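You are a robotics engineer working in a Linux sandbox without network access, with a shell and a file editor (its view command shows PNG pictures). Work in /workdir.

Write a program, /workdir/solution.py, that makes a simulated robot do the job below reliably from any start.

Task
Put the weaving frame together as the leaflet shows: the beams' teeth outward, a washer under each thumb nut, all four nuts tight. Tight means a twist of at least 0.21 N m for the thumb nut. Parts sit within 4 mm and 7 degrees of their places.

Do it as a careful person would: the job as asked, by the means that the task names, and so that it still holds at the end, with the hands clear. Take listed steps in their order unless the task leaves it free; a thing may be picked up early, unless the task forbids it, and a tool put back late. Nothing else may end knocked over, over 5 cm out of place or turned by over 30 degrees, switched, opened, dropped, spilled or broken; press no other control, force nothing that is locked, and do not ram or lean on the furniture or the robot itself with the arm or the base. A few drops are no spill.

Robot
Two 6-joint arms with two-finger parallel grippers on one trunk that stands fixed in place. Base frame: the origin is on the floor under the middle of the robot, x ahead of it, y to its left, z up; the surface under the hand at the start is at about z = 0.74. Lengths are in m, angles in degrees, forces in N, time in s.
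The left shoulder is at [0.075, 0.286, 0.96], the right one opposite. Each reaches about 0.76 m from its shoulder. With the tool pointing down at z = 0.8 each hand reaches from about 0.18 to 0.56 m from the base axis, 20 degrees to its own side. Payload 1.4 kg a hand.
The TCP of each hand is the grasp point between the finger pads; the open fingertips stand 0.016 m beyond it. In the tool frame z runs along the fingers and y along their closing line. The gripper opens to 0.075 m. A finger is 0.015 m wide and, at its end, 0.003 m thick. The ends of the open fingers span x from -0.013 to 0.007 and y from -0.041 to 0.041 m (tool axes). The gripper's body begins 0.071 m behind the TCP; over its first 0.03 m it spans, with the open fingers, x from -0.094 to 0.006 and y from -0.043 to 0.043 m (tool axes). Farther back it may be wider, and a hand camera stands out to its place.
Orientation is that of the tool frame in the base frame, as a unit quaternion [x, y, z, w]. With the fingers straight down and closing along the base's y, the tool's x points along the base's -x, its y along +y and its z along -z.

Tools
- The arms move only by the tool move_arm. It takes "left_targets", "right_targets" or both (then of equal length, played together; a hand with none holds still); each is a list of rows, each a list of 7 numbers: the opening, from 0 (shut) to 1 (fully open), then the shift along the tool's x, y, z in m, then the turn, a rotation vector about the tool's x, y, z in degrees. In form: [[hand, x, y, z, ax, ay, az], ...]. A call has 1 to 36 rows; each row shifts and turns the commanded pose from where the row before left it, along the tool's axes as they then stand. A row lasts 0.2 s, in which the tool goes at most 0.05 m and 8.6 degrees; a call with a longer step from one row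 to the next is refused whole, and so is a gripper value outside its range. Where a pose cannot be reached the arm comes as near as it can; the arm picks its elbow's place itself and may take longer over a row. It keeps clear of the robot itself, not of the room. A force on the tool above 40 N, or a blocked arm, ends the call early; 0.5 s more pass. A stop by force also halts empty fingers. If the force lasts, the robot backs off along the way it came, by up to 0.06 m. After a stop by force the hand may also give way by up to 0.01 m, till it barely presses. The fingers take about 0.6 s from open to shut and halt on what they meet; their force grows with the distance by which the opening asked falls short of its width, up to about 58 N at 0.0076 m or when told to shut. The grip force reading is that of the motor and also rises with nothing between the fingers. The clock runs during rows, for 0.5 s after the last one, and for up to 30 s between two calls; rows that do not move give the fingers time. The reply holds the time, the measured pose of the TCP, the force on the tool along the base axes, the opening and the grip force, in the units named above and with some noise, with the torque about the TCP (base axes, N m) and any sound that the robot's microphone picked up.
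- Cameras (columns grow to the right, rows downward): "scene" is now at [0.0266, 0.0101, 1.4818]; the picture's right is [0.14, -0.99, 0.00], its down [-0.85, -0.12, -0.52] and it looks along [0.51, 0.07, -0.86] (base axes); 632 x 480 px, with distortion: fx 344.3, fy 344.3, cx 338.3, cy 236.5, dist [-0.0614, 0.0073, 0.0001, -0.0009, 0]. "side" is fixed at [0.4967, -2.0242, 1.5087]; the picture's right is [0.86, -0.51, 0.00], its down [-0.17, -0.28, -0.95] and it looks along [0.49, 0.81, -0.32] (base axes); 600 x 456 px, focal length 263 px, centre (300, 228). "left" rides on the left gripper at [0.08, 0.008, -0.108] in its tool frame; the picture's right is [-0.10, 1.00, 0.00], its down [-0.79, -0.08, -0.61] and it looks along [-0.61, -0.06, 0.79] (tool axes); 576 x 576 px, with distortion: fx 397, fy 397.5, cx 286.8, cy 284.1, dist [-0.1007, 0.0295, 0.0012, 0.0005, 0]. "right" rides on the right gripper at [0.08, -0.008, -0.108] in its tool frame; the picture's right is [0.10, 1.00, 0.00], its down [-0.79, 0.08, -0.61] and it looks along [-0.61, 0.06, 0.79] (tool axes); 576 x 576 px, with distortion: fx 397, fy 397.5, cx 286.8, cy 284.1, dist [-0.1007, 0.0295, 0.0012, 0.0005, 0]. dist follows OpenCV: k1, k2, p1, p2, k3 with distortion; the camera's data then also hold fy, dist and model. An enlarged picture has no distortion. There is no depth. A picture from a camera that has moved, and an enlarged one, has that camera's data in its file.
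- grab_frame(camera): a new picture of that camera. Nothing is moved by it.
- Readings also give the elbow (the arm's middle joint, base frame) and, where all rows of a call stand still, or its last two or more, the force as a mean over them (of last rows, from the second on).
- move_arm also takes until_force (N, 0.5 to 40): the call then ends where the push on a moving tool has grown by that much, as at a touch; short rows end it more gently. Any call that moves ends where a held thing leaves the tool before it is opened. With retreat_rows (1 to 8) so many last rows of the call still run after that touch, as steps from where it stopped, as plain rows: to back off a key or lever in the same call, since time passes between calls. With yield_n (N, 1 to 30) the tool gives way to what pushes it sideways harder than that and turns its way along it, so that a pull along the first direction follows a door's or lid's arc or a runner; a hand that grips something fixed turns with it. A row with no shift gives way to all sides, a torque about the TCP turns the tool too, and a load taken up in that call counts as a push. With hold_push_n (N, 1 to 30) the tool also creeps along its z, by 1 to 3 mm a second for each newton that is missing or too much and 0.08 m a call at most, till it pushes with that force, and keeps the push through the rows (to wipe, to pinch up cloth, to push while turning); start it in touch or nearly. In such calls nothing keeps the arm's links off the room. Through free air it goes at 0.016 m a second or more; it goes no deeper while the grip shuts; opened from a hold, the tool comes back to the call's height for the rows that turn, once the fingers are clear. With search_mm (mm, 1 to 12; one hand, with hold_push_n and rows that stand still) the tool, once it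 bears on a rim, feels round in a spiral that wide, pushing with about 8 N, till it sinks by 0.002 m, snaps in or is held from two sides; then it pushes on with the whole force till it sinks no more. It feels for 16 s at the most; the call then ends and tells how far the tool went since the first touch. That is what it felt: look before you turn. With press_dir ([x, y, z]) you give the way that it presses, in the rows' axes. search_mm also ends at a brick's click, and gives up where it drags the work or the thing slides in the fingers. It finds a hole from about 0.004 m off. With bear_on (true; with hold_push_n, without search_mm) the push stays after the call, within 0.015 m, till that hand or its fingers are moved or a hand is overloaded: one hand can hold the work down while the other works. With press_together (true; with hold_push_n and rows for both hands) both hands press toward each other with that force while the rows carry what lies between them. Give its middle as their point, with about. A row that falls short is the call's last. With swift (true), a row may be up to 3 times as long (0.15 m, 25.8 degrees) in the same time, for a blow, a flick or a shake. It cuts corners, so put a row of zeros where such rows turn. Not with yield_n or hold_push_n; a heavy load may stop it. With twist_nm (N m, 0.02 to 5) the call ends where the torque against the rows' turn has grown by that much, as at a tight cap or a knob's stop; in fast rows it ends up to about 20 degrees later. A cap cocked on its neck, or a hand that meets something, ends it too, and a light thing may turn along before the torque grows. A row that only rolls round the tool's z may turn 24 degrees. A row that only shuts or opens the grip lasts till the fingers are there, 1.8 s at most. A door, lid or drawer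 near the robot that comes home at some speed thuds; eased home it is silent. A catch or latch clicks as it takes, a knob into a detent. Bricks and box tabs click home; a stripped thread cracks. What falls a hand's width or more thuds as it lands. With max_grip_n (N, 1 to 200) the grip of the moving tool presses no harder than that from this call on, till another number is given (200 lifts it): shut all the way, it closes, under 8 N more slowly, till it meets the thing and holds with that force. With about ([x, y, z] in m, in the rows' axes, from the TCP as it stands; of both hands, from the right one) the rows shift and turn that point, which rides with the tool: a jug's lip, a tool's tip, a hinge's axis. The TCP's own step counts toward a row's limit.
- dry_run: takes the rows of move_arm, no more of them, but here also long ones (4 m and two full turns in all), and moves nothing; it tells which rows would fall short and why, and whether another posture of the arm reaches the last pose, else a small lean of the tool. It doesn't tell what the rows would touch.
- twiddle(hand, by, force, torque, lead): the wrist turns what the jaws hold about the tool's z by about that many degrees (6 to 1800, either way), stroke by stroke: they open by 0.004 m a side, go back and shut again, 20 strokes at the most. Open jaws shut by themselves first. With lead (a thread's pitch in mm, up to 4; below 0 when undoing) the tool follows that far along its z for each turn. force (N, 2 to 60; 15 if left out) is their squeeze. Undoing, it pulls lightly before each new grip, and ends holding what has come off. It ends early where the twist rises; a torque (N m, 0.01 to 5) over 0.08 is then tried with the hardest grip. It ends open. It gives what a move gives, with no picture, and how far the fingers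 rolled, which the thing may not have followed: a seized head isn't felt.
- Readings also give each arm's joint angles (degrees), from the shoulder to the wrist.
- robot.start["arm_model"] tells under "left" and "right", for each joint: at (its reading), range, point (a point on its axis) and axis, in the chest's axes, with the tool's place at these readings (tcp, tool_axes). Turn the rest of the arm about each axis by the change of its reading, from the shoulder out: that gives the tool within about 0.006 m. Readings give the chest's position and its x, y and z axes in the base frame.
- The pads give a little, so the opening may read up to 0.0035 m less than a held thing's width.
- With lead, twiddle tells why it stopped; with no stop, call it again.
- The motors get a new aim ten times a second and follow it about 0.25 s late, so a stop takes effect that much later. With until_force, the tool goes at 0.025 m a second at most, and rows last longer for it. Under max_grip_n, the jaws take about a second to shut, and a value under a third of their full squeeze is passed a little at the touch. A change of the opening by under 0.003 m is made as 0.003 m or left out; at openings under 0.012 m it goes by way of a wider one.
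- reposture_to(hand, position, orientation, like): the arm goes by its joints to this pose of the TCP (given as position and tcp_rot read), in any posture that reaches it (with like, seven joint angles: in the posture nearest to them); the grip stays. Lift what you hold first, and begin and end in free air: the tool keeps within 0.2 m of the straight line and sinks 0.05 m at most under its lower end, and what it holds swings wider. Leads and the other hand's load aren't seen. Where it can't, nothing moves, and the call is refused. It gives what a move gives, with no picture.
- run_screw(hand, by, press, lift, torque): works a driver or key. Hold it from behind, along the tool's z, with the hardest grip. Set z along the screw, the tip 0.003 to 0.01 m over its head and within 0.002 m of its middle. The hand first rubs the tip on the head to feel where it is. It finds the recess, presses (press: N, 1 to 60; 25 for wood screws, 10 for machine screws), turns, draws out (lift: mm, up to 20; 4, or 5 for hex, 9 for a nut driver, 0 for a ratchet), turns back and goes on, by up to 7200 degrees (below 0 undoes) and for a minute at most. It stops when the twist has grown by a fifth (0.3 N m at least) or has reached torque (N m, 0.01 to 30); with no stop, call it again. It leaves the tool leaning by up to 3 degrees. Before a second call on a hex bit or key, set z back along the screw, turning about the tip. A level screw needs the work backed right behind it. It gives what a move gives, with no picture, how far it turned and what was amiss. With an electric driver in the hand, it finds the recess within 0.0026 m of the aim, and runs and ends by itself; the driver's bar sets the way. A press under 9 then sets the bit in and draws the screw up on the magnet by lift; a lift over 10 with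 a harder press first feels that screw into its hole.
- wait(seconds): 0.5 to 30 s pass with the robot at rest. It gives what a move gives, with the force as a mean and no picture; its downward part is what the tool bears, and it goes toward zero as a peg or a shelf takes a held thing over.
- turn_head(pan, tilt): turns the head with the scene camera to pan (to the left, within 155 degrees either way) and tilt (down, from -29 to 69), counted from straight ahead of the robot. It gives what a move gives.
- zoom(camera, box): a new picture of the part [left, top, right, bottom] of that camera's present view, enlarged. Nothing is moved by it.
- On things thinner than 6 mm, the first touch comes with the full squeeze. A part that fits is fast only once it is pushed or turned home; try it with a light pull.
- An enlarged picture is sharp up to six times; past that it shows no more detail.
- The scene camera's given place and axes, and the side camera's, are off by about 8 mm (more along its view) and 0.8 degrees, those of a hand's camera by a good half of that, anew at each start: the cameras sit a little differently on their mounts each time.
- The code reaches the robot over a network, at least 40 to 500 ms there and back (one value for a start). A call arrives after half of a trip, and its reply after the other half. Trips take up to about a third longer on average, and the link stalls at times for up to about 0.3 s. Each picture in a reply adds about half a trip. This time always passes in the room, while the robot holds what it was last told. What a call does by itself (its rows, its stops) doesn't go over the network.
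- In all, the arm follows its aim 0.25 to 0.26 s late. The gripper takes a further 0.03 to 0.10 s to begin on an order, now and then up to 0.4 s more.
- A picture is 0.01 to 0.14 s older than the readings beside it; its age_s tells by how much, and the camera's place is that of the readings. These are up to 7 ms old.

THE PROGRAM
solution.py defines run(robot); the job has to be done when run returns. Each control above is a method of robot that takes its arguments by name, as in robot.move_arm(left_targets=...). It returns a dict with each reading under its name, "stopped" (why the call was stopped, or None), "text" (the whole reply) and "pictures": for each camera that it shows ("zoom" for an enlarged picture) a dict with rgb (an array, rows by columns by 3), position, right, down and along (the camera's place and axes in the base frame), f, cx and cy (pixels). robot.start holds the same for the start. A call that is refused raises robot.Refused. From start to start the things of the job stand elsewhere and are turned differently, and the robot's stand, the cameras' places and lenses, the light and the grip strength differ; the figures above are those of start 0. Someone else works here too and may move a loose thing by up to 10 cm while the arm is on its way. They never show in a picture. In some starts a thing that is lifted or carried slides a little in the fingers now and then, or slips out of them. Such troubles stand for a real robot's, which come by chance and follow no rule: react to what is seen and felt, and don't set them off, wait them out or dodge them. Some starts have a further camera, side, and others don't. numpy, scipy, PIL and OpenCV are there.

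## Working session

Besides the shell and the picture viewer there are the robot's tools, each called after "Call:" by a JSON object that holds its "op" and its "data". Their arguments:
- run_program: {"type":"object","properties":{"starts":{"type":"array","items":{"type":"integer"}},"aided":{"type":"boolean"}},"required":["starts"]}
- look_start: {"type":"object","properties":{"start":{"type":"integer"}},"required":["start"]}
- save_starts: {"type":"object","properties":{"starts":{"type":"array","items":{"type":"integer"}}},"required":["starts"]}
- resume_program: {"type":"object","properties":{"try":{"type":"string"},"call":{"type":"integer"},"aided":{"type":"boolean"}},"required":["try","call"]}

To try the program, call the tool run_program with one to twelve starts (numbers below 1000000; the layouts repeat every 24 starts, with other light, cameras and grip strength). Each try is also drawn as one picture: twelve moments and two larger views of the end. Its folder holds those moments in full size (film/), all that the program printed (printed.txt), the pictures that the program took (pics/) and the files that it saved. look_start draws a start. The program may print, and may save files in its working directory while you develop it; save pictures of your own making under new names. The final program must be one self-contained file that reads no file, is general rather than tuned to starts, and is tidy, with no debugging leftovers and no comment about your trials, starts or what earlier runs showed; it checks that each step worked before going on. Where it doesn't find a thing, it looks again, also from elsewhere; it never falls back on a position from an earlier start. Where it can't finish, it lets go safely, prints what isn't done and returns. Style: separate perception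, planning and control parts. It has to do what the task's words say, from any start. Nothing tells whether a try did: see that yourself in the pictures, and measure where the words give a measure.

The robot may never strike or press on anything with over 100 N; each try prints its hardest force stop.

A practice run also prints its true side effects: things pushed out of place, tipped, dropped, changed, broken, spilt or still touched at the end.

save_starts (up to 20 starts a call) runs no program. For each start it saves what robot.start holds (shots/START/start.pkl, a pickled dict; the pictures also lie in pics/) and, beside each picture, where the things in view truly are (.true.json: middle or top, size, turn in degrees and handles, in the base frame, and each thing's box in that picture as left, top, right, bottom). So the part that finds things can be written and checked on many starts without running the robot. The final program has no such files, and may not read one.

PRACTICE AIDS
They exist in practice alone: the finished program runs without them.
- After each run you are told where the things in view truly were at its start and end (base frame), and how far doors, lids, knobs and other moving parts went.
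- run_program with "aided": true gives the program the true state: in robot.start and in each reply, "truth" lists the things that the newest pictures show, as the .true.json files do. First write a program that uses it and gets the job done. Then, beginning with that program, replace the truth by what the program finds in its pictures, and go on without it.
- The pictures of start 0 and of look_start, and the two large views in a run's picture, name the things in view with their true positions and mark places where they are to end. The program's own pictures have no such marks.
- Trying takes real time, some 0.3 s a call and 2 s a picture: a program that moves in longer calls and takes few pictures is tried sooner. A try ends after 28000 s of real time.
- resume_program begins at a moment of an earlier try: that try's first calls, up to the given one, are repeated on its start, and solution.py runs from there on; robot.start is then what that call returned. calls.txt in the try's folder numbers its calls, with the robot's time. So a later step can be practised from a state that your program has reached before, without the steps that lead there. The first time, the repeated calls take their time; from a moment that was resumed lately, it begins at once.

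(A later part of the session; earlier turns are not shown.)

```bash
                spot = apply(self.scene.board.pose, np.array([x - 15 * attempt, y * side, z]) * MM)
                bearing = heading(spot - arm.linkage.swivel)
                lean += 25 * (np.linalg.norm((spot - arm.linkage.swivel)[:2]) > 0.42 and lean < 15)
                axes = turn(EZ, bearing) @ turn(EY, -lean) @ turn(EZ, yaw * side - bearing / 2)
                self.bring(arm, frame(spot, axes[:3, :3] @ DOWN))
                shots.append((arm.reading, Picture(self.eyes.picture(arm.side))))
            mount = finger_mount([picture for _, picture in shots], arm.mount)
            if mount is not None:
                arm.mount = mount
                for reading, picture in shots:
                    arm.calibration.follow(reading)
                    self.eyes.go_over(arm, picture)
                return
        raise Setback(f"the {arm.side} hand's fingertips do not show")

    def carry(self, move):
        if not self.take(move):
            return
        if move.place is None:
            self.set_down(move.arm, [move.stopover], move.width)
        else:
            self.seat(move.arm, move.place, move.width)

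    def take(self, move):
        """Takes up a part; returns False if it turns out to lie so that the move has to be planned anew."""
        arm, part = move.arm, move.part
        planned = part.pose @ move.grasp
        out = way_out(planned)
        top = apply(part.pose, part.kind.shape.corners)[:, 2].max()
        rise = max(top - apply(planned, hand_points(round(move.width / MM))[0])[:, 2].min(), 0) + 4 * MM
        arm.grip = min(move.width + 2 * SPARE, FULL_OPENING)
        self.bring(arm, shifted(planned, out * (rise + 0.025)))
        if self.eyes.look(arm, part) < (LIKELY if part.level else SURE):
            self.eyes.find_again(arm, part)
            part.local = part.kind.nearest(part.pose, planned @ inverse(move.grasp))
        distance, angle = gap(planned, part.pose @ move.grasp)
        if distance > 5 * MM or angle > 6:
            return False
        zoom = 1 if part.kind.shape.radius > 0.05 else 2
        arm.glide(shifted(part.pose @ move.grasp, out * rise), 0.7 * MM)
        if self.eyes.look(arm, part, zoom) < LIKELY:
            raise Setback(f"the {part.kind.name} has gone from under the hand")
        arm.glide(shifted(part.pose @ move.grasp, out * 2 * MM), step=0.008)
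        self.eyes.look(arm, part, zoom)
        arm.glide(part.pose @ move.grasp, 0.5 * MM)
        before = inverse(arm.pose) @ part.pose
        arm.set_grip(0, self.GRIP)
        if not -4.5 * MM < arm.opening - move.width < 2.5 * MM:
            raise Setback(f"the fingers did not close on the {part.kind.name} as they should")
        squared = turned_about(before, np.zeros(3), aligning((before @ move.grasp)[:3, 1], EY))
        part.carrier, part.local = arm, shifted(squared, -EY * (squared @ move.grasp)[1, 3])
        part.spread, part.place, arm.load = spread_of(0.5 if part.level else 2, 1 if part.level else 4), None, part
        arm.glide(shifted(arm.pose, out * (part.kind.entry + 8 * MM)), step=0.008)
        self.check_load(arm, zoom)
        return True

    def check_load(self, arm, zoom=1, pressing=False):
        """Looks at the part in a hand and at what is under it."""
        part = arm.load
        if arm.opening < 0.6 * part.kind.widths.min() or self.eyes.look(arm, part, zoom, pressing) < LIKELY:
            raise Setback(f"the {part.kind.name} is not in the fingers as it was")

    def hover(self, arm, goals, width, height):
        """Brings a held part over the best of some goals; returns the pose that it is to take there."""
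        goal = Planner(self.scene, self.arms, arm.load).setting_down(arm, goals, width)
        if goal is None:
            raise Setback(f"the {arm.load.kind.name} cannot be set down as it is held")
        self.bring(arm, shifted(goal, EZ * height) @ inverse(arm.load.local))
        self.check_load(arm)
        return goal

    def set_down(self, arm, stopovers, width):
        part = arm.load
        goal = self.hover(arm, stopovers, width, 0.02)
        arm.glide(shifted(goal, EZ * 4 * MM) @ inverse(part.local), 0.7 * MM)
        self.check_load(arm, 1 if part.kind.shape.radius > 0.05 else 1.5)
        arm.glide(shifted(goal, -EZ * 0.3 * MM) @ inverse(part.local), step=0.002)
        self.let_go(arm, width)
        part.put(goal)
        part.level, part.spread = True, lying_spread(1.5, 3)
        self.withdraw(arm, part)

    def let_go(self, arm, width):
        part = arm.load
        part.put(part.pose)
        arm.load = None
        arm.set_grip(width + 2 * SPARE)

    def withdraw(self, arm, part):
        """Lifts the open fingers off a part; returns the part's mark as it is seen then."""
        top = apply(part.pose, part.kind.shape.corners)[:, 2].max()
        rise = max(top - apply(arm.pose, hand_points(round(arm.opening / MM))[0])[:, 2].min(), 0) + 0.012
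        arm.glide(shifted(arm.pose, way_out(arm.pose) * rise), step=0.01)
        return self.eyes.look(arm, part, 1 if part.kind.shape.radius > 0.05 else 1.5)

    def seat(self, arm, place, width):
        """Lowers a held part onto its studs or into its socket."""
        scene, part = self.scene, arm.load
        kind = part.kind
        zoom = 1 if kind.shape.radius > 0.05 else 2
        local = inverse(scene.base.pose) @ self.hover(arm, [scene.place_pose(kind, place)], width, kind.entry + 0.02)

        def tool_at(height, aim=(0, 0, 0)):
            return shifted(scene.base.pose @ local, EZ * height + aim) @ inverse(part.local)

        for aim in np.array([(0, 0, 0), (0, 0, 0), (1, 0, 0), (-1, 0, 0), (0, 1, 0), (0, -1, 0), (2, 0, 0), (-2, 0, 0)]) * 1.2 * MM:
            for _ in range(5):
                arm.glide(tool_at(kind.entry + 2.5 * MM, aim), 0.35 * MM, step=0.008)
                self.check_load(arm, zoom)
                sideways, _, angle = offset_from(kind, part.pose, shifted(scene.base.pose @ local, aim))
                if sideways < 0.55 * MM and angle < 1.5:
                    break
            arm.glide(tool_at(kind.entry - 5 * MM, aim), step=0.002)
            self.check_load(arm, zoom, pressing=True)
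            if offset_from(kind, part.pose, scene.base.pose @ local)[1].max() < kind.entry - 2.8 * MM:
                break
        else:
            raise Setback(f"the {kind.name} does not go on")
        arm.glide(tool_at(0), step=0.003)
        self.check_load(arm, zoom, pressing=True)
        self.let_go(arm, width)
        part.put(scene.base.pose @ local, scene.base)
        part.place, part.level, part.spread = place, False, spread_of(1.5, 2)
        mark = self.withdraw(arm, part)
        sideways, heights, angle = offset_from(kind, part.pose, scene.place_pose(kind, place))
        if mark < LIKELY or sideways > 2.5 * MM or np.abs(heights).max() > 2.5 * MM or angle > 5:
            part.put(part.pose)
            part.place = None
            raise Setback(f"the {kind.name} does not sit in its place")
E
cat > dev/debug.py <<'E'


# ---- development only ----
import time as _time, pickle as _pickle, sys as _sys, traceback as _tb
np.set_printoptions(linewidth=200,suppress=True,precision=2)
_N=[0]; _T0=_time.time(); _ROBOT=[None]; _CALLS=[0]
def log(*a): print(f'[{_CALLS[0]}]',*a,flush=True)
_NAMES={'toothed warp beam':'beam','heddle block':'block','grooved heddle bar':'bar','weaving comb':'comb','thick washer':'washer','thumb nut':'nut','frame base':'base','weaving frame board':'board'}
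class Proxy:
    def __init__(s,r): s._r=r; s.start=r.start; s.Refused=r.Refused; s.last=None
    def __getattr__(s,n):
        f=getattr(s._r,n)
        def g(**k):
            r=f(**k); _CALLS[0]+=1; s.last=r
            if r.get('stopped'): log('STOP',n,r['stopped'])
            for l in r.get('text','').split('\n'):
                if any(w in l for w in('sound','heard','thud','click','crack')): log('SOUND',l)
            return r
        return g
_go=Eyes.go_over
def _go2(self,arm,picture,focus=None,pressing=False):
    t=_time.time(); pre=arm.calibration.estimate()[0]; fp=None if focus is None else focus.local
    m=None
    try:
        m=_go(self,arm,picture,focus,pressing); return m
    finally:
        st=step_between(pre,arm.pose); _N[0]+=1; txt=''
        if focus is not None:
            d=step_between(fp,focus.local); txt=f'{focus.kind.name} mark {m if m is None else round(m,2)} d {d[:3]*1000} {np.degrees(d[3:])}'
            if focus.carrier is not None and focus.kind.places:
                pl=min(range(len(focus.kind.places)),key=lambda i:np.linalg.norm(self.scene.place_pose(focus.kind,i)[:3,3]-focus.pose[:3,3]))
                g=focus.kind.nearest(self.scene.place_pose(focus.kind,pl),focus.pose); e=step_between(g,focus.pose)
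                if np.linalg.norm(e[:2])<.01: txt+=f' PLACE {e[:3]*1000} {np.degrees(e[3:])}'
        log(f'look{_N[0]} {arm.side[0]} f{picture.focal[0]:.0f} sup {_LAST[0]:.2f}/{_LAST[1]:.0f} tool {st[:3]*1000} {np.degrees(st[3:]).round(1)}',txt,f'{_time.time()-t:.1f}s')
        C=arm.pose@arm.mount; Ci=inverse(C); sc=self.scene
        bodies=[sc.board,sc.base]+sc.parts; scen=[(b.kind.shape,Ci@b.pose,-1e-4) for b in bodies]+[(arm.shape,inverse(arm.mount),.8e-3)]
        im=picture.rgb.copy()
        for b,(s_,T,_) in zip(bodies,scen):
            if picture.may_show(s_,T):
                for p in Trace(picture,s_,T,scen,5).pixels: cv2.circle(im,tuple(np.round(p*16).astype(int).tolist()),12,(0,255,0) if b is focus else (255,0,255),-1,cv2.LINE_AA,4)
        for p in picture.project(apply(inverse(arm.mount),np.concatenate([s.corners for s in arm.shape.solids[:2]]))): cv2.circle(im,tuple(np.round(p*16).astype(int).tolist()),24,(0,255,255),-1,cv2.LINE_AA,4)
        cv2.imwrite(f'look{_N[0]:03d}.jpg',im[...,::-1])
Eyes.go_over=_go2
_LAST=[0,0]; _run=Fit.run
def _run2(self,s):
    r=_run(self,s)
    if len(self.things)>1: _LAST[:]=self.viewer.support,self.viewer.count
    return r
Fit.run=_run2
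_carry=Hands.carry
def _carry2(self,m):
    T=m.part.pose@m.grasp
    log('MOVE',m.arm.side,m.part.kind.name,'from',m.part.middle*1000,'cost %.1f'%m.cost,'lean %.0f'%angle_between(T[:3,2],-EZ),'w',m.width,'to',m.place if m.stopover is None else (m.stopover[:3,3]*1000,round(heading(m.stopover[:3,0])),round(angle_between(m.stopover[:3,2],EZ))),f't={_time.time()-_T0:.0f}')
    return _carry(self,m)
Hands.carry=_carry2
_survey=Eyes.survey
def _survey2(self):
    t=_time.time(); _survey(self)
    log('SURVEY %.0fs'%(_time.time()-t),'base',self.scene.base.pose[:2,3]*1000,'; '.join(f"{p.kind.name}{'' if p.level else '~'} {np.round(p.middle*1000).astype(int)}" for p in self.scene.loose()))
    h=self.scene.terrain().heights; cv2.imwrite('terrain.png',np.clip((h[::-1,::-1]-.73)*2000,0,255).astype(np.uint8))
Eyes.survey=_survey2
E
cat > dev/main1.py <<'E'
def run(robot):
    robot=Proxy(robot); scene=Scene(); arms=[Arm(robot,s) for s in('left','right')]; eyes=Eyes(robot,scene,arms); hands=Hands(scene,arms,eyes)
    for a in arms: hands.park(a)
    eyes.find_board(); eyes.survey()
    for a in arms: hands.calibrate(a); log(a.side,'mount',a.mount[:3,3]*1000,np.degrees(a.calibration.values[:18]))
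    for kind in (BEAM,WASHER):
        for i in range(12):
            if not scene.vacant(kind): break
            m=next_move(scene,arms,kind)
            if m is None: log('no move'); return
            hands.carry(m)
E
cat > dev/build.sh <<'E'
#!/bin/bash
# build.sh [extra dev files]: joins src/*.py (and dev files) into solution.py
cd /workdir; python3 - "$@" <<'P'
import glob,sys
parts=[open(f).read().strip('\n') for f in sorted(glob.glob('src/*.py'))+sys.argv[1:]]
open('solution.py','w').write('\n\n\n'.join(parts)+'\n')
compile(open('solution.py').read(),'solution.py','exec')
P
E
chmod +x dev/build.sh; dev/build.sh dev/debug.py dev/main1.py; cat > dev/t5.py <<'E'
exec(open('/workdir/dev/lib.py').read())
D=pickle.load(open('/workdir/dev/surveys.pkl','rb'))
class R: pass
def setup(s):
    d=D[s]; r=R(); r.start=pickle.load(open('/workdir/shots/0/start.pkl','rb')); arms=[Arm(r,x) for x in('left','right')]; sc=Scene(); sc.board=Body(BOARD,d['B']); e=Eyes(r,sc,arms)
    f=Finder(mosaic(d['tiles']),d['C'],sc.board); e.find_base(f); e.find_parts(f); sc.surroundings=obstacles(Picture(d['full']),d['C'],sc)
    return sc,arms
if __name__=='__main__':
  ims=[]
  for s in D:
    if any(a.isdigit() for a in sys.argv) and str(s) not in sys.argv: continue
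    sc,arms=setup(s); h=sc.terrain().heights; ims.append(np.dstack([np.clip((h[::-1,::-1]-.73)*2000,0,255).astype(np.uint8)[130:700]]*3)); out=[]; t0=time.time()
    for k in STEPS:
        for i in range(14):
            if not sc.vacant(k): break
            m=next_move(sc,arms,k)
            if m is None: out.append(f'NO MOVE {k.name} {sc.vacant(k)}'); break
            p=m.part; lean=angle_between((p.pose@m.grasp)[:3,2],-EZ); out.append(f"{p.kind.name[:2]}{m.arm.side[0].upper()}{lean:.0f}>{'s' if m.place is None else m.place}({m.cost:.0f})")
            if m.place is None: p.put(m.stopover); p.level=True
            else: p.put(sc.place_pose(k,m.place),sc.base); p.place=m.place
    print(s,*out,f'{time.time()-t0:.0f}s')
  sheet(ims,'/workdir/pics/s.png',3,450)
E
python3 dev/t5.py
```

```text
0 beL35>0(3) beL10>s(16) beL10>s(9) beL10>1(0) waR0>3(0) waR35>1(3) waR35>2(5) blR30>s(2) waR10>s(9) waL28>0(2) nuR0>3(0) nuL20>2(1) nuL28>0(2) nuR35>1(4) blR24>1(1) blR0>s(10) blL35>0(4) baL28>0(2) NO MOVE comb [0] 2s
1 beL20>0(1) beL10>s(9) beL10>1(0) waR20>3(1) waL35>0(3) waL35>2(5) waR0>s(10) waL35>1(3) nuL0>2(1) nuR20>3(1) nuL42>0(5) nuR42>1(7) blL24>1(3) NO MOVE block [0] baL20>0(1) NO MOVE comb [0] 1s
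3 beL28>0(2) beL0>s(9) beL10>1(0) waR10>3(0) waL35>0(5) waR10>s(7) waL0>2(0) waR20>s(12) waL35>1(4) nuL0>2(0) nuR20>3(1) nuL28>0(3) nuR42>1(5) blR35>1(3) NO MOVE block [0] baL20>0(1) NO MOVE comb [0] 2s
4 beL28>0(2) beL0>s(15) beR0>s(9) beL28>1(2) waR0>3(0) waR28>1(2) waR35>2(3) waR10>s(7) waL10>0(0) nuR0>3(0) nuR28>1(2) nuR35>2(3) nuR10>s(8) nuL20>0(1) blR35>1(3) blR41>s(13) blL12>0(3) baL10>0(1) coR42>0(5) 2s
6 beL28>0(2) beL0>s(9) beL10>1(0) waR10>3(0) waL35>0(5) waR10>s(7) waL0>2(0) waR20>s(12) waL35>1(4) nuL0>2(1) nuR20>3(1) nuR30>1(4) nuL42>0(5) blR35>1(3) blR35>s(12) blL35>0(3) baL20>0(1) NO MOVE comb [0] 2s
7 beL28>0(2) beL10>s(16) beL10>s(9) beL10>1(0) waR10>3(0) waL35>0(5) waR10>s(7) waL0>2(0) waR20>s(12) waL35>1(4) nuL20>2(1) nuR20>3(1) nuR42>1(5) nuR0>s(8) nuL28>0(2) NO MOVE block [0, 1] baL20>0(1) NO MOVE comb [0] 3s
8 beL0>0(0) beL20>s(16) beR10>s(9) beL10>1(0) waR0>3(0) waL28>0(2) waR28>1(2) waR20>s(9) waL0>2(0) nuL0>2(0) nuR0>3(0) nuL10>0(1) nuR7>1(2) blL0>1(0) blL46>0(3) baL0>0(0) NO MOVE comb [0] 1s
10 beL42>0(6) beL0>s(8) beL10>1(1) waR0>3(0) waR35>1(3) waR35>2(3) waR10>s(9) waL28>0(2) nuR0>3(0) nuR35>1(3) nuR35>2(3) nuR20>s(10) nuL28>0(2) blR12>1(0) NO MOVE block [0] baL28>0(3) coR42>0(4) 1s
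26 beL28>0(2) beL10>s(7) beL0>1(0) waR0>3(0) waR0>1(0) waR20>2(1) waR35>0(5) nuR0>3(0) nuR0>1(0) nuR20>2(1) nuR42>0(4) blR0>1(0) blR24>0(2) baL10>0(0) coR20>0(1) 1s
29 beL10>0(0) beL0>s(8) beL0>1(0) waR0>3(0) waL28>0(2) waL28>1(3) waR0>s(6) waL0>2(0) nuL0>2(0) nuL0>3(0) nuL20>0(1) nuL35>1(3) blR35>1(3) blL35>0(3) baL0>0(0) NO MOVE comb [0] 2s
33 beL10>s(16) beL10>s(9) beL10>1(0) beL10>s(19) beL10>s(12) beR20>0(3) waR0>3(0) waR35>1(3) waR35>2(5) waR10>s(9) waL28>0(2) nuR0>3(0) nuL35>0(3) nuL35>2(4) nuR35>1(4) blR24>1(1) blR0>s(10) blL35>0(4) baL20>0(2) NO MOVE comb [0] 2s
35 beL35>0(4) beL20>s(14) beR0>s(6) beL0>1(0) waR0>3(0) waR20>1(2) waR28>2(2) waR10>s(8) waL10>0(1) nuR0>3(0) nuR20>1(2) nuR28>2(2) nuR0>s(7) nuL20>0(1) blR0>1(0) blR35>0(3) baL20>0(1) coR28>0(3) 1s
```

View /workdir/pics/s.png

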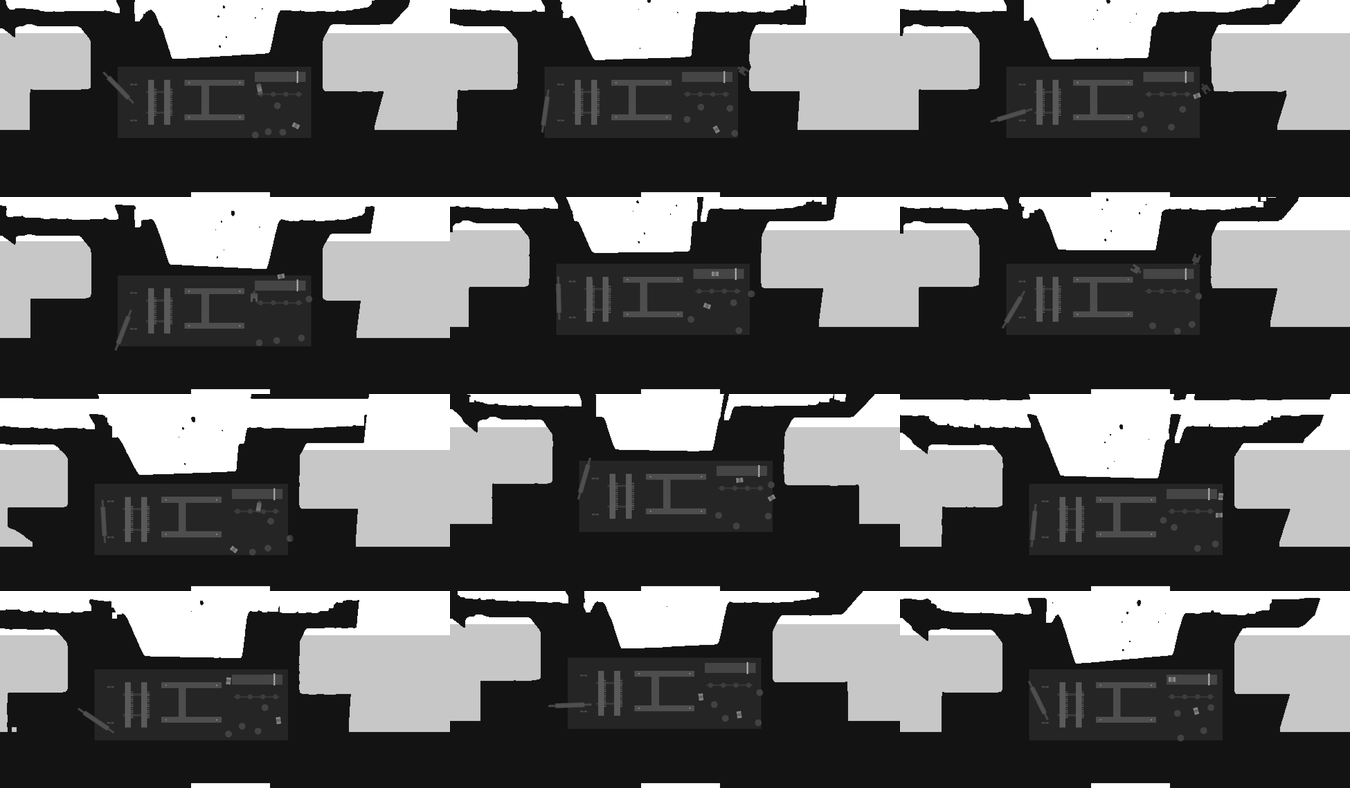

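```bash
cd /workdir; ls; wc -l src/*.py dev/*.py
```

```text
dev
pics
runs
shots
solution.py
src
start0
     9 src/00_head.py
   184 src/10_geometry.py
   203 src/20_kit.py
   114 src/25_world.py
   307 src/30_vision.py
   194 src/32_finding.py
   226 src/34_tracking.py
   140 src/40_kinematics.py
   208 src/50_planning.py
    74 src/60_control.py
   161 src/65_handling.py
    28 dev/ba.py
    19 dev/bp.py
    61 dev/debug.py
    10 dev/f1.py
    31 dev/f2.py
    36 dev/k0.py
    15 dev/lib.py
    16 dev/m1.py
    14 dev/m2.py
    17 dev/m3.py
    44 dev/m4.py
    11 dev/m5.py
    52 dev/m6.py
    17 dev/m7.py
    11 dev/m8.py
    11 dev/main1.py
   117 dev/meas.py
     7 dev/mos.py
    13 dev/plot.py
    12 dev/s1.py
    14 dev/sheet.py
    17 dev/t1.py
    17 dev/t2.py
    18 dev/t3.py
     8 dev/t4.py
    22 dev/t5.py
  2458 total
```

```bash
cd /workdir; cat src/00_head.py src/10_geometry.py src/20_kit.py
```

```text
"""Puts the weaving frame together: beams, washers, thumb nuts, heddle blocks, heddle bar, comb."""
import functools
import itertools
import math

import cv2
import numpy as np
from scipy.spatial import ConvexHull
from scipy.spatial.transform import Rotation
# ======================================================================================
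# Geometry
# ======================================================================================
MM = 0.001
EX, EY, EZ = np.eye(3)


def unit(v):
    v = np.asarray(v, float)
    return v / np.maximum(np.linalg.norm(v, axis=-1, keepdims=True), 1e-12)


def rot(vector):
    """Rotation matrix of a rotation vector (radians)."""
    return cv2.Rodrigues(np.asarray(vector, float))[0]


def rot_vector(R):
    return Rotation.from_matrix(R).as_rotvec()


def frame(position=(0, 0, 0), R=None):
    T = np.eye(4)
    T[:3, 3] = position
    if R is not None:
        T[:3, :3] = R
    return T


def turn(axis, degrees):
    return frame(R=rot(unit(axis) * math.radians(degrees)))


def inverse(T):
    return frame(-T[:3, :3].T @ T[:3, 3], T[:3, :3].T)


def apply(T, points):
    return np.asarray(points, float) @ T[:3, :3].T + T[:3, 3]


def shifted(T, shift):
    return frame(T[:3, 3] + shift, T[:3, :3])


def turned_about(T, point, vector):
    """The pose T turned about a point by a rotation vector, both given in T's parent frame."""
    R = rot(vector)
    return frame(point + R @ (T[:3, 3] - point), R @ T[:3, :3])


def nudged(T, step):
    """The pose T after a step: shift, then turn about its own origin, in the parent's axes."""
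    return frame(T[:3, 3] + step[:3], rot(step[3:]) @ T[:3, :3])


def step_between(A, B):
    """The step that takes pose A to pose B."""
    return np.r_[B[:3, 3] - A[:3, 3], rot_vector(B[:3, :3] @ A[:3, :3].T)]


def gap(A, B):
    """Distance (m) and angle (degrees) between two poses."""
    step = step_between(A, B)
    return np.linalg.norm(step[:3]), math.degrees(np.linalg.norm(step[3:]))


def between(A, B, share):
    return nudged(A, step_between(A, B) * share)


def angle_between(u, v):
    return math.degrees(math.acos(np.clip(unit(u) @ unit(v), -1, 1)))


def aligning(u, v):
    """Rotation vector of the shortest turn that takes direction u to direction v."""
    axis = np.cross(unit(u), unit(v))
    return unit(axis) * math.atan2(np.linalg.norm(axis), unit(u) @ unit(v))


def heading(v):
    return math.degrees(math.atan2(v[1], v[0]))


def wrapped(degrees, period=360.0):
    return (degrees + period / 2) % period - period / 2


def skew(v):
    return np.array([[0, -v[2], v[1]], [v[2], 0, -v[0]], [-v[1], v[0], 0]])


def rectangle(x0, x1, y0, y1):
    return np.array([[x0, y0], [x1, y0], [x1, y1], [x0, y1]], float)


def polygon(radius, corners, centre=(0, 0), phase=0.0):
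    a = (np.arange(corners) + phase) * 2 * math.pi / corners
    return np.c_[np.cos(a), np.sin(a)] * radius + centre


class Solid:
    """A convex body, as its corners and the planes (normal, offset) that bound it."""

    def __init__(self, corners):
        self.corners = np.asarray(corners, float)
        planes = ConvexHull(self.corners).equations
        self.planes = planes[np.unique(np.round(planes, 6), axis=0, return_index=True)[1]]
        self.centre = (self.corners.min(0) + self.corners.max(0)) / 2
        self.radius = np.linalg.norm(self.corners - self.centre, axis=1).max()

    def distance(self, points):
        """Lower bound of each point's distance from the solid; negative inside."""
        return (points @ self.planes[:, :3].T + self.planes[:, 3]).max(1)

    def blocks(self, points, eye, grow):
        """Which lines of sight from the points to the eye pass through the solid."""
        at_point = points @ self.planes[:, :3].T + self.planes[:, 3] - grow
        at_eye = self.planes[:, :3] @ eye + self.planes[:, 3] - grow
        fall = at_point - at_eye
        cross = at_point / np.where(np.abs(fall) < 1e-12, 1e-12, fall)
        enter = np.where(fall >= 0, cross, 0).max(1)
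        leave = np.where(fall < 0, cross, 1).min(1)
        return np.maximum(enter, 0) < np.minimum(leave, 1)


class Shape:
    """A rigid shape: edges to be matched in pictures, and convex solids that hide and collide.

    Its builders take millimetres. An edge has two ends, the normals of its two faces, a weight,
    and a kind: a CREASE shows with either face, a ROUND one only on the outline.
    """
    CREASE, ROUND = 0, 1

    def __init__(self):
        self.solids, self._edges = [], []

    def edge(self, a, b, first, second, kind=CREASE, weight=1.0):
        if weight > 0:
            self._edges.append(np.r_[np.asarray(a) * MM, np.asarray(b) * MM, first, second, kind, weight])

    def solid(self, corners):
        self.solids.append(Solid(np.asarray(corners, float) * MM))

    def prism(self, outline, z0, z1, axes=np.eye(3), kind=CREASE, weights=(1, 1, 1), solid=True):
        """An outline (anticlockwise) drawn out along z; weights are for its foot, side and top edges."""
        low = np.c_[outline, np.full(len(outline), z0)] @ axes.T
        high = np.c_[outline, np.full(len(outline), z1)] @ axes.T
        up = axes[:, 2]
        sides = unit(np.cross(np.roll(low, -1, 0) - low, up))
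        for i in range(len(outline)):
            j = (i + 1) % len(outline)
            self.edge(low[i], low[j], sides[i], -up, weight=weights[0])
            self.edge(low[i], high[i], sides[i], sides[i - 1], kind, weights[1])
            self.edge(high[i], high[j], sides[i], up, weight=weights[2])
        if solid:
            self.solid(np.r_[low, high])

    def box(self, x0, x1, y0, y1, z0, z1, weights=(1, 1, 1)):
        self.prism(rectangle(x0, x1, y0, y1), z0, z1, weights=weights)

    def cylinder(self, radius, z0, z1, centre=(0, 0), axes=np.eye(3), weights=(1, 1, 1)):
        self.prism(polygon(radius, 36, centre), z0, z1, axes, self.ROUND, weights, solid=False)
        outline = polygon(radius, 12, centre)
        self.solid(np.r_[np.c_[outline, np.full(12, z0)], np.c_[outline, np.full(12, z1)]] @ axes.T)

    def rim(self, outline, z, facing=1, weight=1.0):
        """The rim of a hole in a face that looks up or down."""
        points = np.c_[outline, np.full(len(outline), z)]
        for a, b in zip(points, np.roll(points, -1, 0)):
            self.edge(a, b, EZ * facing, EZ * facing, weight=weight)

    def finished(self):
        table = np.array(self._edges).reshape(-1, 14)
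        self.a, self.b, self.first, self.second = (table[:, i:i + 3] for i in (0, 3, 6, 9))
        self.round, self.weight = table[:, 12] == self.ROUND, table[:, 13]
        self.corners = np.concatenate([s.corners for s in self.solids])
        self.centre = (self.corners.min(0) + self.corners.max(0)) / 2
        self.radius = np.linalg.norm(self.corners - self.centre, axis=1).max()
        return self

    def distance(self, points):
        return np.min([s.distance(points) for s in self.solids], axis=0)
# ======================================================================================
# The kit and the gripper: shapes, places in the finished frame, and ways to hold each part
# ======================================================================================
ALONG_X = np.array([[0, 0, 1.0], [1, 0, 0], [0, 1, 0]])   # an outline in (y, z), drawn out along x
DOWN = np.diag([-1.0, 1.0, -1.0])                         # fingers down, camera toward the robot
BOARD_HALF = np.array([0.1545, 0.4191])
BOARD_THICKNESS = 0.009
FINGER_END = np.array([[6.5, -16], [6, 16], [-4, 16], [-36, -16]])   # its inner face, tool x and z, mm


def at(x=0.0, y=0.0, z=0.0, yaw=0.0):
    """A pose from millimetres and degrees."""
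    return frame(np.array([x, y, z]) * MM) @ turn(EZ, yaw)


def board_shape():
    s = Shape()
    s.box(-154.5, 154.5, -419.1, 419.1, -9, 0, (0.3, 0.3, 1))
    s.box(88, 132, -395, -175, 0, 16, (0.3, 1, 1))
    for y in (-200, -270):
        s.rim(rectangle(103.4, 116.6, y - 6.6, y + 6.6), 16)
    s.box(31, 39, -382, -182.5, 0, 7.8, (0.3, 1, 1))
    for side in (-1, 1):
        s.box(side * 45 - 5, side * 45 + 5, 180, 297, 0, 10, (0.3, 1, 1))
        for y in (205, 275):
            s.box(side * 90 - 4, side * 90 + 4, y - 4, y + 4, 0, 10, (0, 0, 0))
        s.box(side * 78 - 4, side * 78 + 4, 334.5, 365.5, 0, 11, (0.3, 0.5, 0.5))
        for y in (336.7, 355.6):
            s.box(side * 78 - 4, side * 78 + 4, y, y + 7.7, 11, 19, (0, 0.5, 0.5))
    return s


def base_shape():
    s = Shape()
    half = [[-88, -130], [-62, -130], [-62, 24], [62, 24], [62, -130], [88, -130]]
    rest = [[88, 130], [62, 130], [62, 56], [-62, 56], [-62, 130], [-88, 130]]
    s.prism(np.array(half + rest, float), 0, 20, weights=(0.3, 1, 1), solid=False)
    s.box(-88, 88, 24, 56, 0, 20, (0, 0, 0))
    s.rim(rectangle(-15.6, 15.6, 35.5, 44.5), 20)
    for x in (-75, 75):
        s.box(x - 13, x + 13, -130, 130, 0, 20, (0, 0, 0))
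        s.rim(rectangle(x - 6.45, x + 6.45, -36.45, -23.55), 20)
        for y in (-110, 110):
            s.cylinder(3, 20, 53, (x, y), weights=(0, 1, 0.3))
    return s


def beam_shape():
    s = Shape()
    s.box(-97.8, 97.8, -12.9, 12.9, 0, 16, (0.5, 1, 1))
    for x in (-75, 75):
        s.rim(polygon(3.65, 24, (x, 0)), 16, weight=2)
    for x in range(-56, 57, 8):
        s.box(x - 1.9, x + 1.9, -22.8, -12, 8.4, 16, (0.3, 0.3, 0.5))
    return s


def washer_shape():
    s = Shape()
    s.cylinder(11, 0, 4, weights=(0.7, 1, 1))
    s.rim(polygon(3.6, 24), 4)
    return s


def nut_shape():
    s = Shape()
    s.prism(polygon(15, 12), 0, 14, weights=(0.7, 0.3, 1))
    s.rim(polygon(3.2, 24), 14, weight=2)
    return s


def block_shape():
    s = Shape()
    outline = [[-15, 12], [15, 12], [15, 46], [5.75, 46], [5.75, 32], [-5.75, 32], [-5.75, 46], [-15, 46]]
    s.prism(np.array(outline, float), -10, 10, ALONG_X, solid=False)
    s.box(-10, 10, -15, 15, 12, 32, (0, 0, 0))
    s.box(-10, 10, -15, -5.75, 12, 46, (0, 0, 0))
    s.box(-10, 10, 5.75, 15, 12, 46, (0, 0, 0))
    s.box(-5.9, 5.9, -5.9, 5.9, 0, 13, (0.3, 1, 0))
    return s


def bar_shape():
    s = Shape()
    s.cylinder(10.7, -63, 63, axes=ALONG_X, weights=(1, 0.6, 1))
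    s.cylinder(5, -94, 94, axes=ALONG_X)
    return s


def comb_shape():
    s = Shape()
    s.box(-15, 15, -3.7, 3.7, 0, 42, (0.3, 1, 0))
    s.box(-25.5, 25.5, -3.7, 3.7, 41, 51)
    for x in range(-24, 25, 8):
        s.box(x - 1.65, x + 1.65, -2.8, 2.8, 50, 74, (0, 0.5, 0.5))
    return s


@functools.lru_cache(maxsize=None)
def gripper_shape(opening_mm):
    """The hand in the tool frame: the ends of both fingers first, then the rest."""
    s = Shape()
    inner = opening_mm / 2
    sections = [(16, -4, 6, 2.6), (-16, -36, 6.5, 6.5), (-60, -88, 7, 20)]   # z, x from, x to, thickness
    for pair in (sections[:2], sections[1:]):
        for side in (-1, 1):
            s.solid([[x, side * (inner + y), z] for z, *xs, thick in pair for x in xs for y in (0, thick)])
    reach = max(inner + 22, 50)
    s.box(-95, 9, -reach, reach, -110, -60, (0, 0, 0))
    s.cylinder(40, -205, -110, (-44, 0), weights=(0, 0, 0))
    return s.finished()


def pinch(point, width, tilts, closing=EY, pad=None, bite=None):
    """Grasps (tool pose in the part's frame, width) about a point of the part, tilted about the closing line.

    The point comes to a given spot of the pads, or to their middle at `bite` above their lowest corner.
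    """
    grasps = []
    for tilt in tilts:
        lean = turn(EY, -tilt)
        spot = pad
        if bite is not None:
            outline = apply(lean, np.insert(FINGER_END, 1, 0, axis=1))[:, [0, 2]]
            level = outline[:, 1].max() - bite
            cuts = [a + (b - a) * (level - a[1]) / (b[1] - a[1]) for a, b in zip(outline, np.roll(outline, -1, 0))
                    if (a[1] > level) != (b[1] > level)]
            spot = apply(inverse(lean), np.insert(np.mean(cuts, 0), 1, 0))[[0, 2]]
        axes = frame(np.array(point) * MM, np.c_[np.cross(closing, -EZ), closing, -EZ])
        grasps.append((axes @ lean @ at(-spot[0], 0, -spot[1]), width * MM))
    return grasps


class Kind:
    """What all parts of one sort have in common.

    Colours are ranges of log(red/green), log(blue/green) and log(green), with the board's colour as white:
    its own colour first, then what it looks like with a sheen.
    """

    def __init__(self, name, shape, colours=(), spins=(np.eye(4),), rests=(np.eye(4),), grasps=(), holders=(),
                 places=(), entry=0.0, axis=None, keys=((0, 0, 0),), contrast=0.6):
        self.name, self.shape = name, shape.finished()
        self.colours = np.array(colours, float).reshape(-1, 3, 2)
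        self.contrast = contrast       # the share of its edges that a picture usually shows
        self.spins = np.array(spins)   # turns that leave it looking the same
        self.axis = axis               # of a round part
        self.rests = rests             # how it can lie on a flat top at z = 0
        self.holders = holders         # where the board has a seat for it, in the board's frame
        self.places = places           # where it belongs, in the base's frame
        self.entry = entry * MM        # how far above its place it meets its stud or socket
        self.keys = np.array(keys) * MM   # its points that have to meet the studs or sockets
        self.grasps = np.array([pose for pose, _ in grasps])
        self.widths = np.array([width for _, width in grasps])

    def nearest(self, pose, like):
        """Of the poses that look the same as `pose`, the one nearest to `like`."""
        if self.axis is not None:
            axis, other = pose[:3, :3] @ self.axis, like[:3, :3] @ self.axis
            if self.axis @ EZ == 0 and axis @ other < 0:
                axis = -axis
            return frame(pose[:3, 3], rot(aligning(other, axis)) @ like[:3, :3])
        poses = pose @ self.spins
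        return poses[np.einsum("nij,ij->n", poses[:, :3, :3], like[:3, :3]).argmax()]


def about(axis, step):
    return [turn(axis, angle) for angle in range(0, 360, step)]


LEANS = (-20, -10, 0, 10, 20, 28, 35, 42)
ALL_ROUND = [lean + quarter * 90 for quarter in range(-2, 2) for lean in (0, 12, 24, 35, 45, 55, 66, 78)]
STUDS = [(75, 110), (75, -110), (-75, 110), (-75, -110)]
BOARD = Kind("board", board_shape())
BASE = Kind("base", base_shape(), [0.04, 0.22, -0.32, -0.05, -1.2, 0.1], holders=[at(10)], contrast=0.82)
BEAM = Kind("beam", beam_shape(), [0.24, 0.65, -0.6, -0.04, -1.9, 0],
            holders=[at(0, 205, 10), at(0, 275, 10)], places=[at(0, -110, 20), at(0, 110, 20, 180)],
            contrast=0.85, entry=34, keys=[(75, 0, 0), (-75, 0, 0)],
            grasps=[g for side in (1, -1) for g in pinch((0, -5, 10), 35.7, LEANS, EY * side, bite=8)])
WASHER = Kind("washer", washer_shape(), [-0.2, 0.05, 0.1, 0.36, -2.2, -0.5], about(EZ, 15), axis=EZ,
              holders=[at(35, y, 7.8) for y in (-200, -255, -310, -365)], places=[at(x, y, 36) for x, y in STUDS],
              contrast=0.82, entry=18, grasps=pinch((0, 0, 3), 22, LEANS[1:-1], bite=2.3))
NUT = Kind("nut", nut_shape(),
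           [-0.2, 0.35, -1.6, -0.34, -1.6, 0.6] + [-0.3, 0, -0.5, -0.14, 0, 0.6] + [-0.3, -0.06, 0.16, 0.4, 0, 0.6],
           about(EZ, 30), axis=EZ,
           places=[at(x, y, 40) for x, y in STUDS], entry=14,
           grasps=[(turn(EZ, 15) @ pose, width) for pose, width in pinch((0, 0, 9), 29, LEANS, bite=6.5)])
BLOCK = Kind("block", block_shape(),
             [-2, -0.48, 0, 0.4, -2, 0.3] + [-0.6, -0.28, 0.18, 0.35, -0.25, 0.3], about(EZ, 180),
             rests=[at(), at(z=10) @ turn(EY, 90), at(z=15) @ turn(EX, 90), at(z=46) @ turn(EX, 180)],
             holders=[at(110, -200, 4), at(110, -270, 4)], places=[at(75, -30, 8), at(-75, -30, 8)], entry=12,
             grasps=pinch((0, 0, 28), 30, ALL_ROUND, pad=(1, 10)) + pinch((0, 0, 26), 20, ALL_ROUND, EX, pad=(1, 10)))
BAR = Kind("bar", bar_shape(), [0.13, 0.5, -0.3, 0.1, -2.3, -0.45],
           [a @ b for a in about(EX, 15) for b in about(EZ, 180)], axis=EX, rests=[at(z=11)],
           holders=[at(0, 350, 16)], places=[at(0, -30, 45)], entry=14, keys=[(75, 0, 0), (-75, 0, 0)],
           grasps=pinch((0, 0, 0), 22, LEANS, bite=7))
COMB = Kind("comb", comb_shape(), [0.5, 2, -0.1, 0.4, -2.6, -0.3], about(EZ, 180),
            rests=[at(z=3.7) @ turn(EX, 90)], holders=[at(110, -360, 3)], places=[at(0, 40, 7)],
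            entry=13, keys=[(15, 0, 0), (-15, 0, 0)],
            grasps=pinch((0, 0, 46), 7.4, LEANS, pad=(0, 8)) + [
                g for pad in ((1, 10), (4, 14.2), (-2.5, 14.2))
                for g in pinch((0, 0, 46), 51, ALL_ROUND[5:-4], EX, pad=pad)])
STEPS = (BEAM, WASHER, NUT, BLOCK, BAR, COMB)   # in the leaflet's order
```

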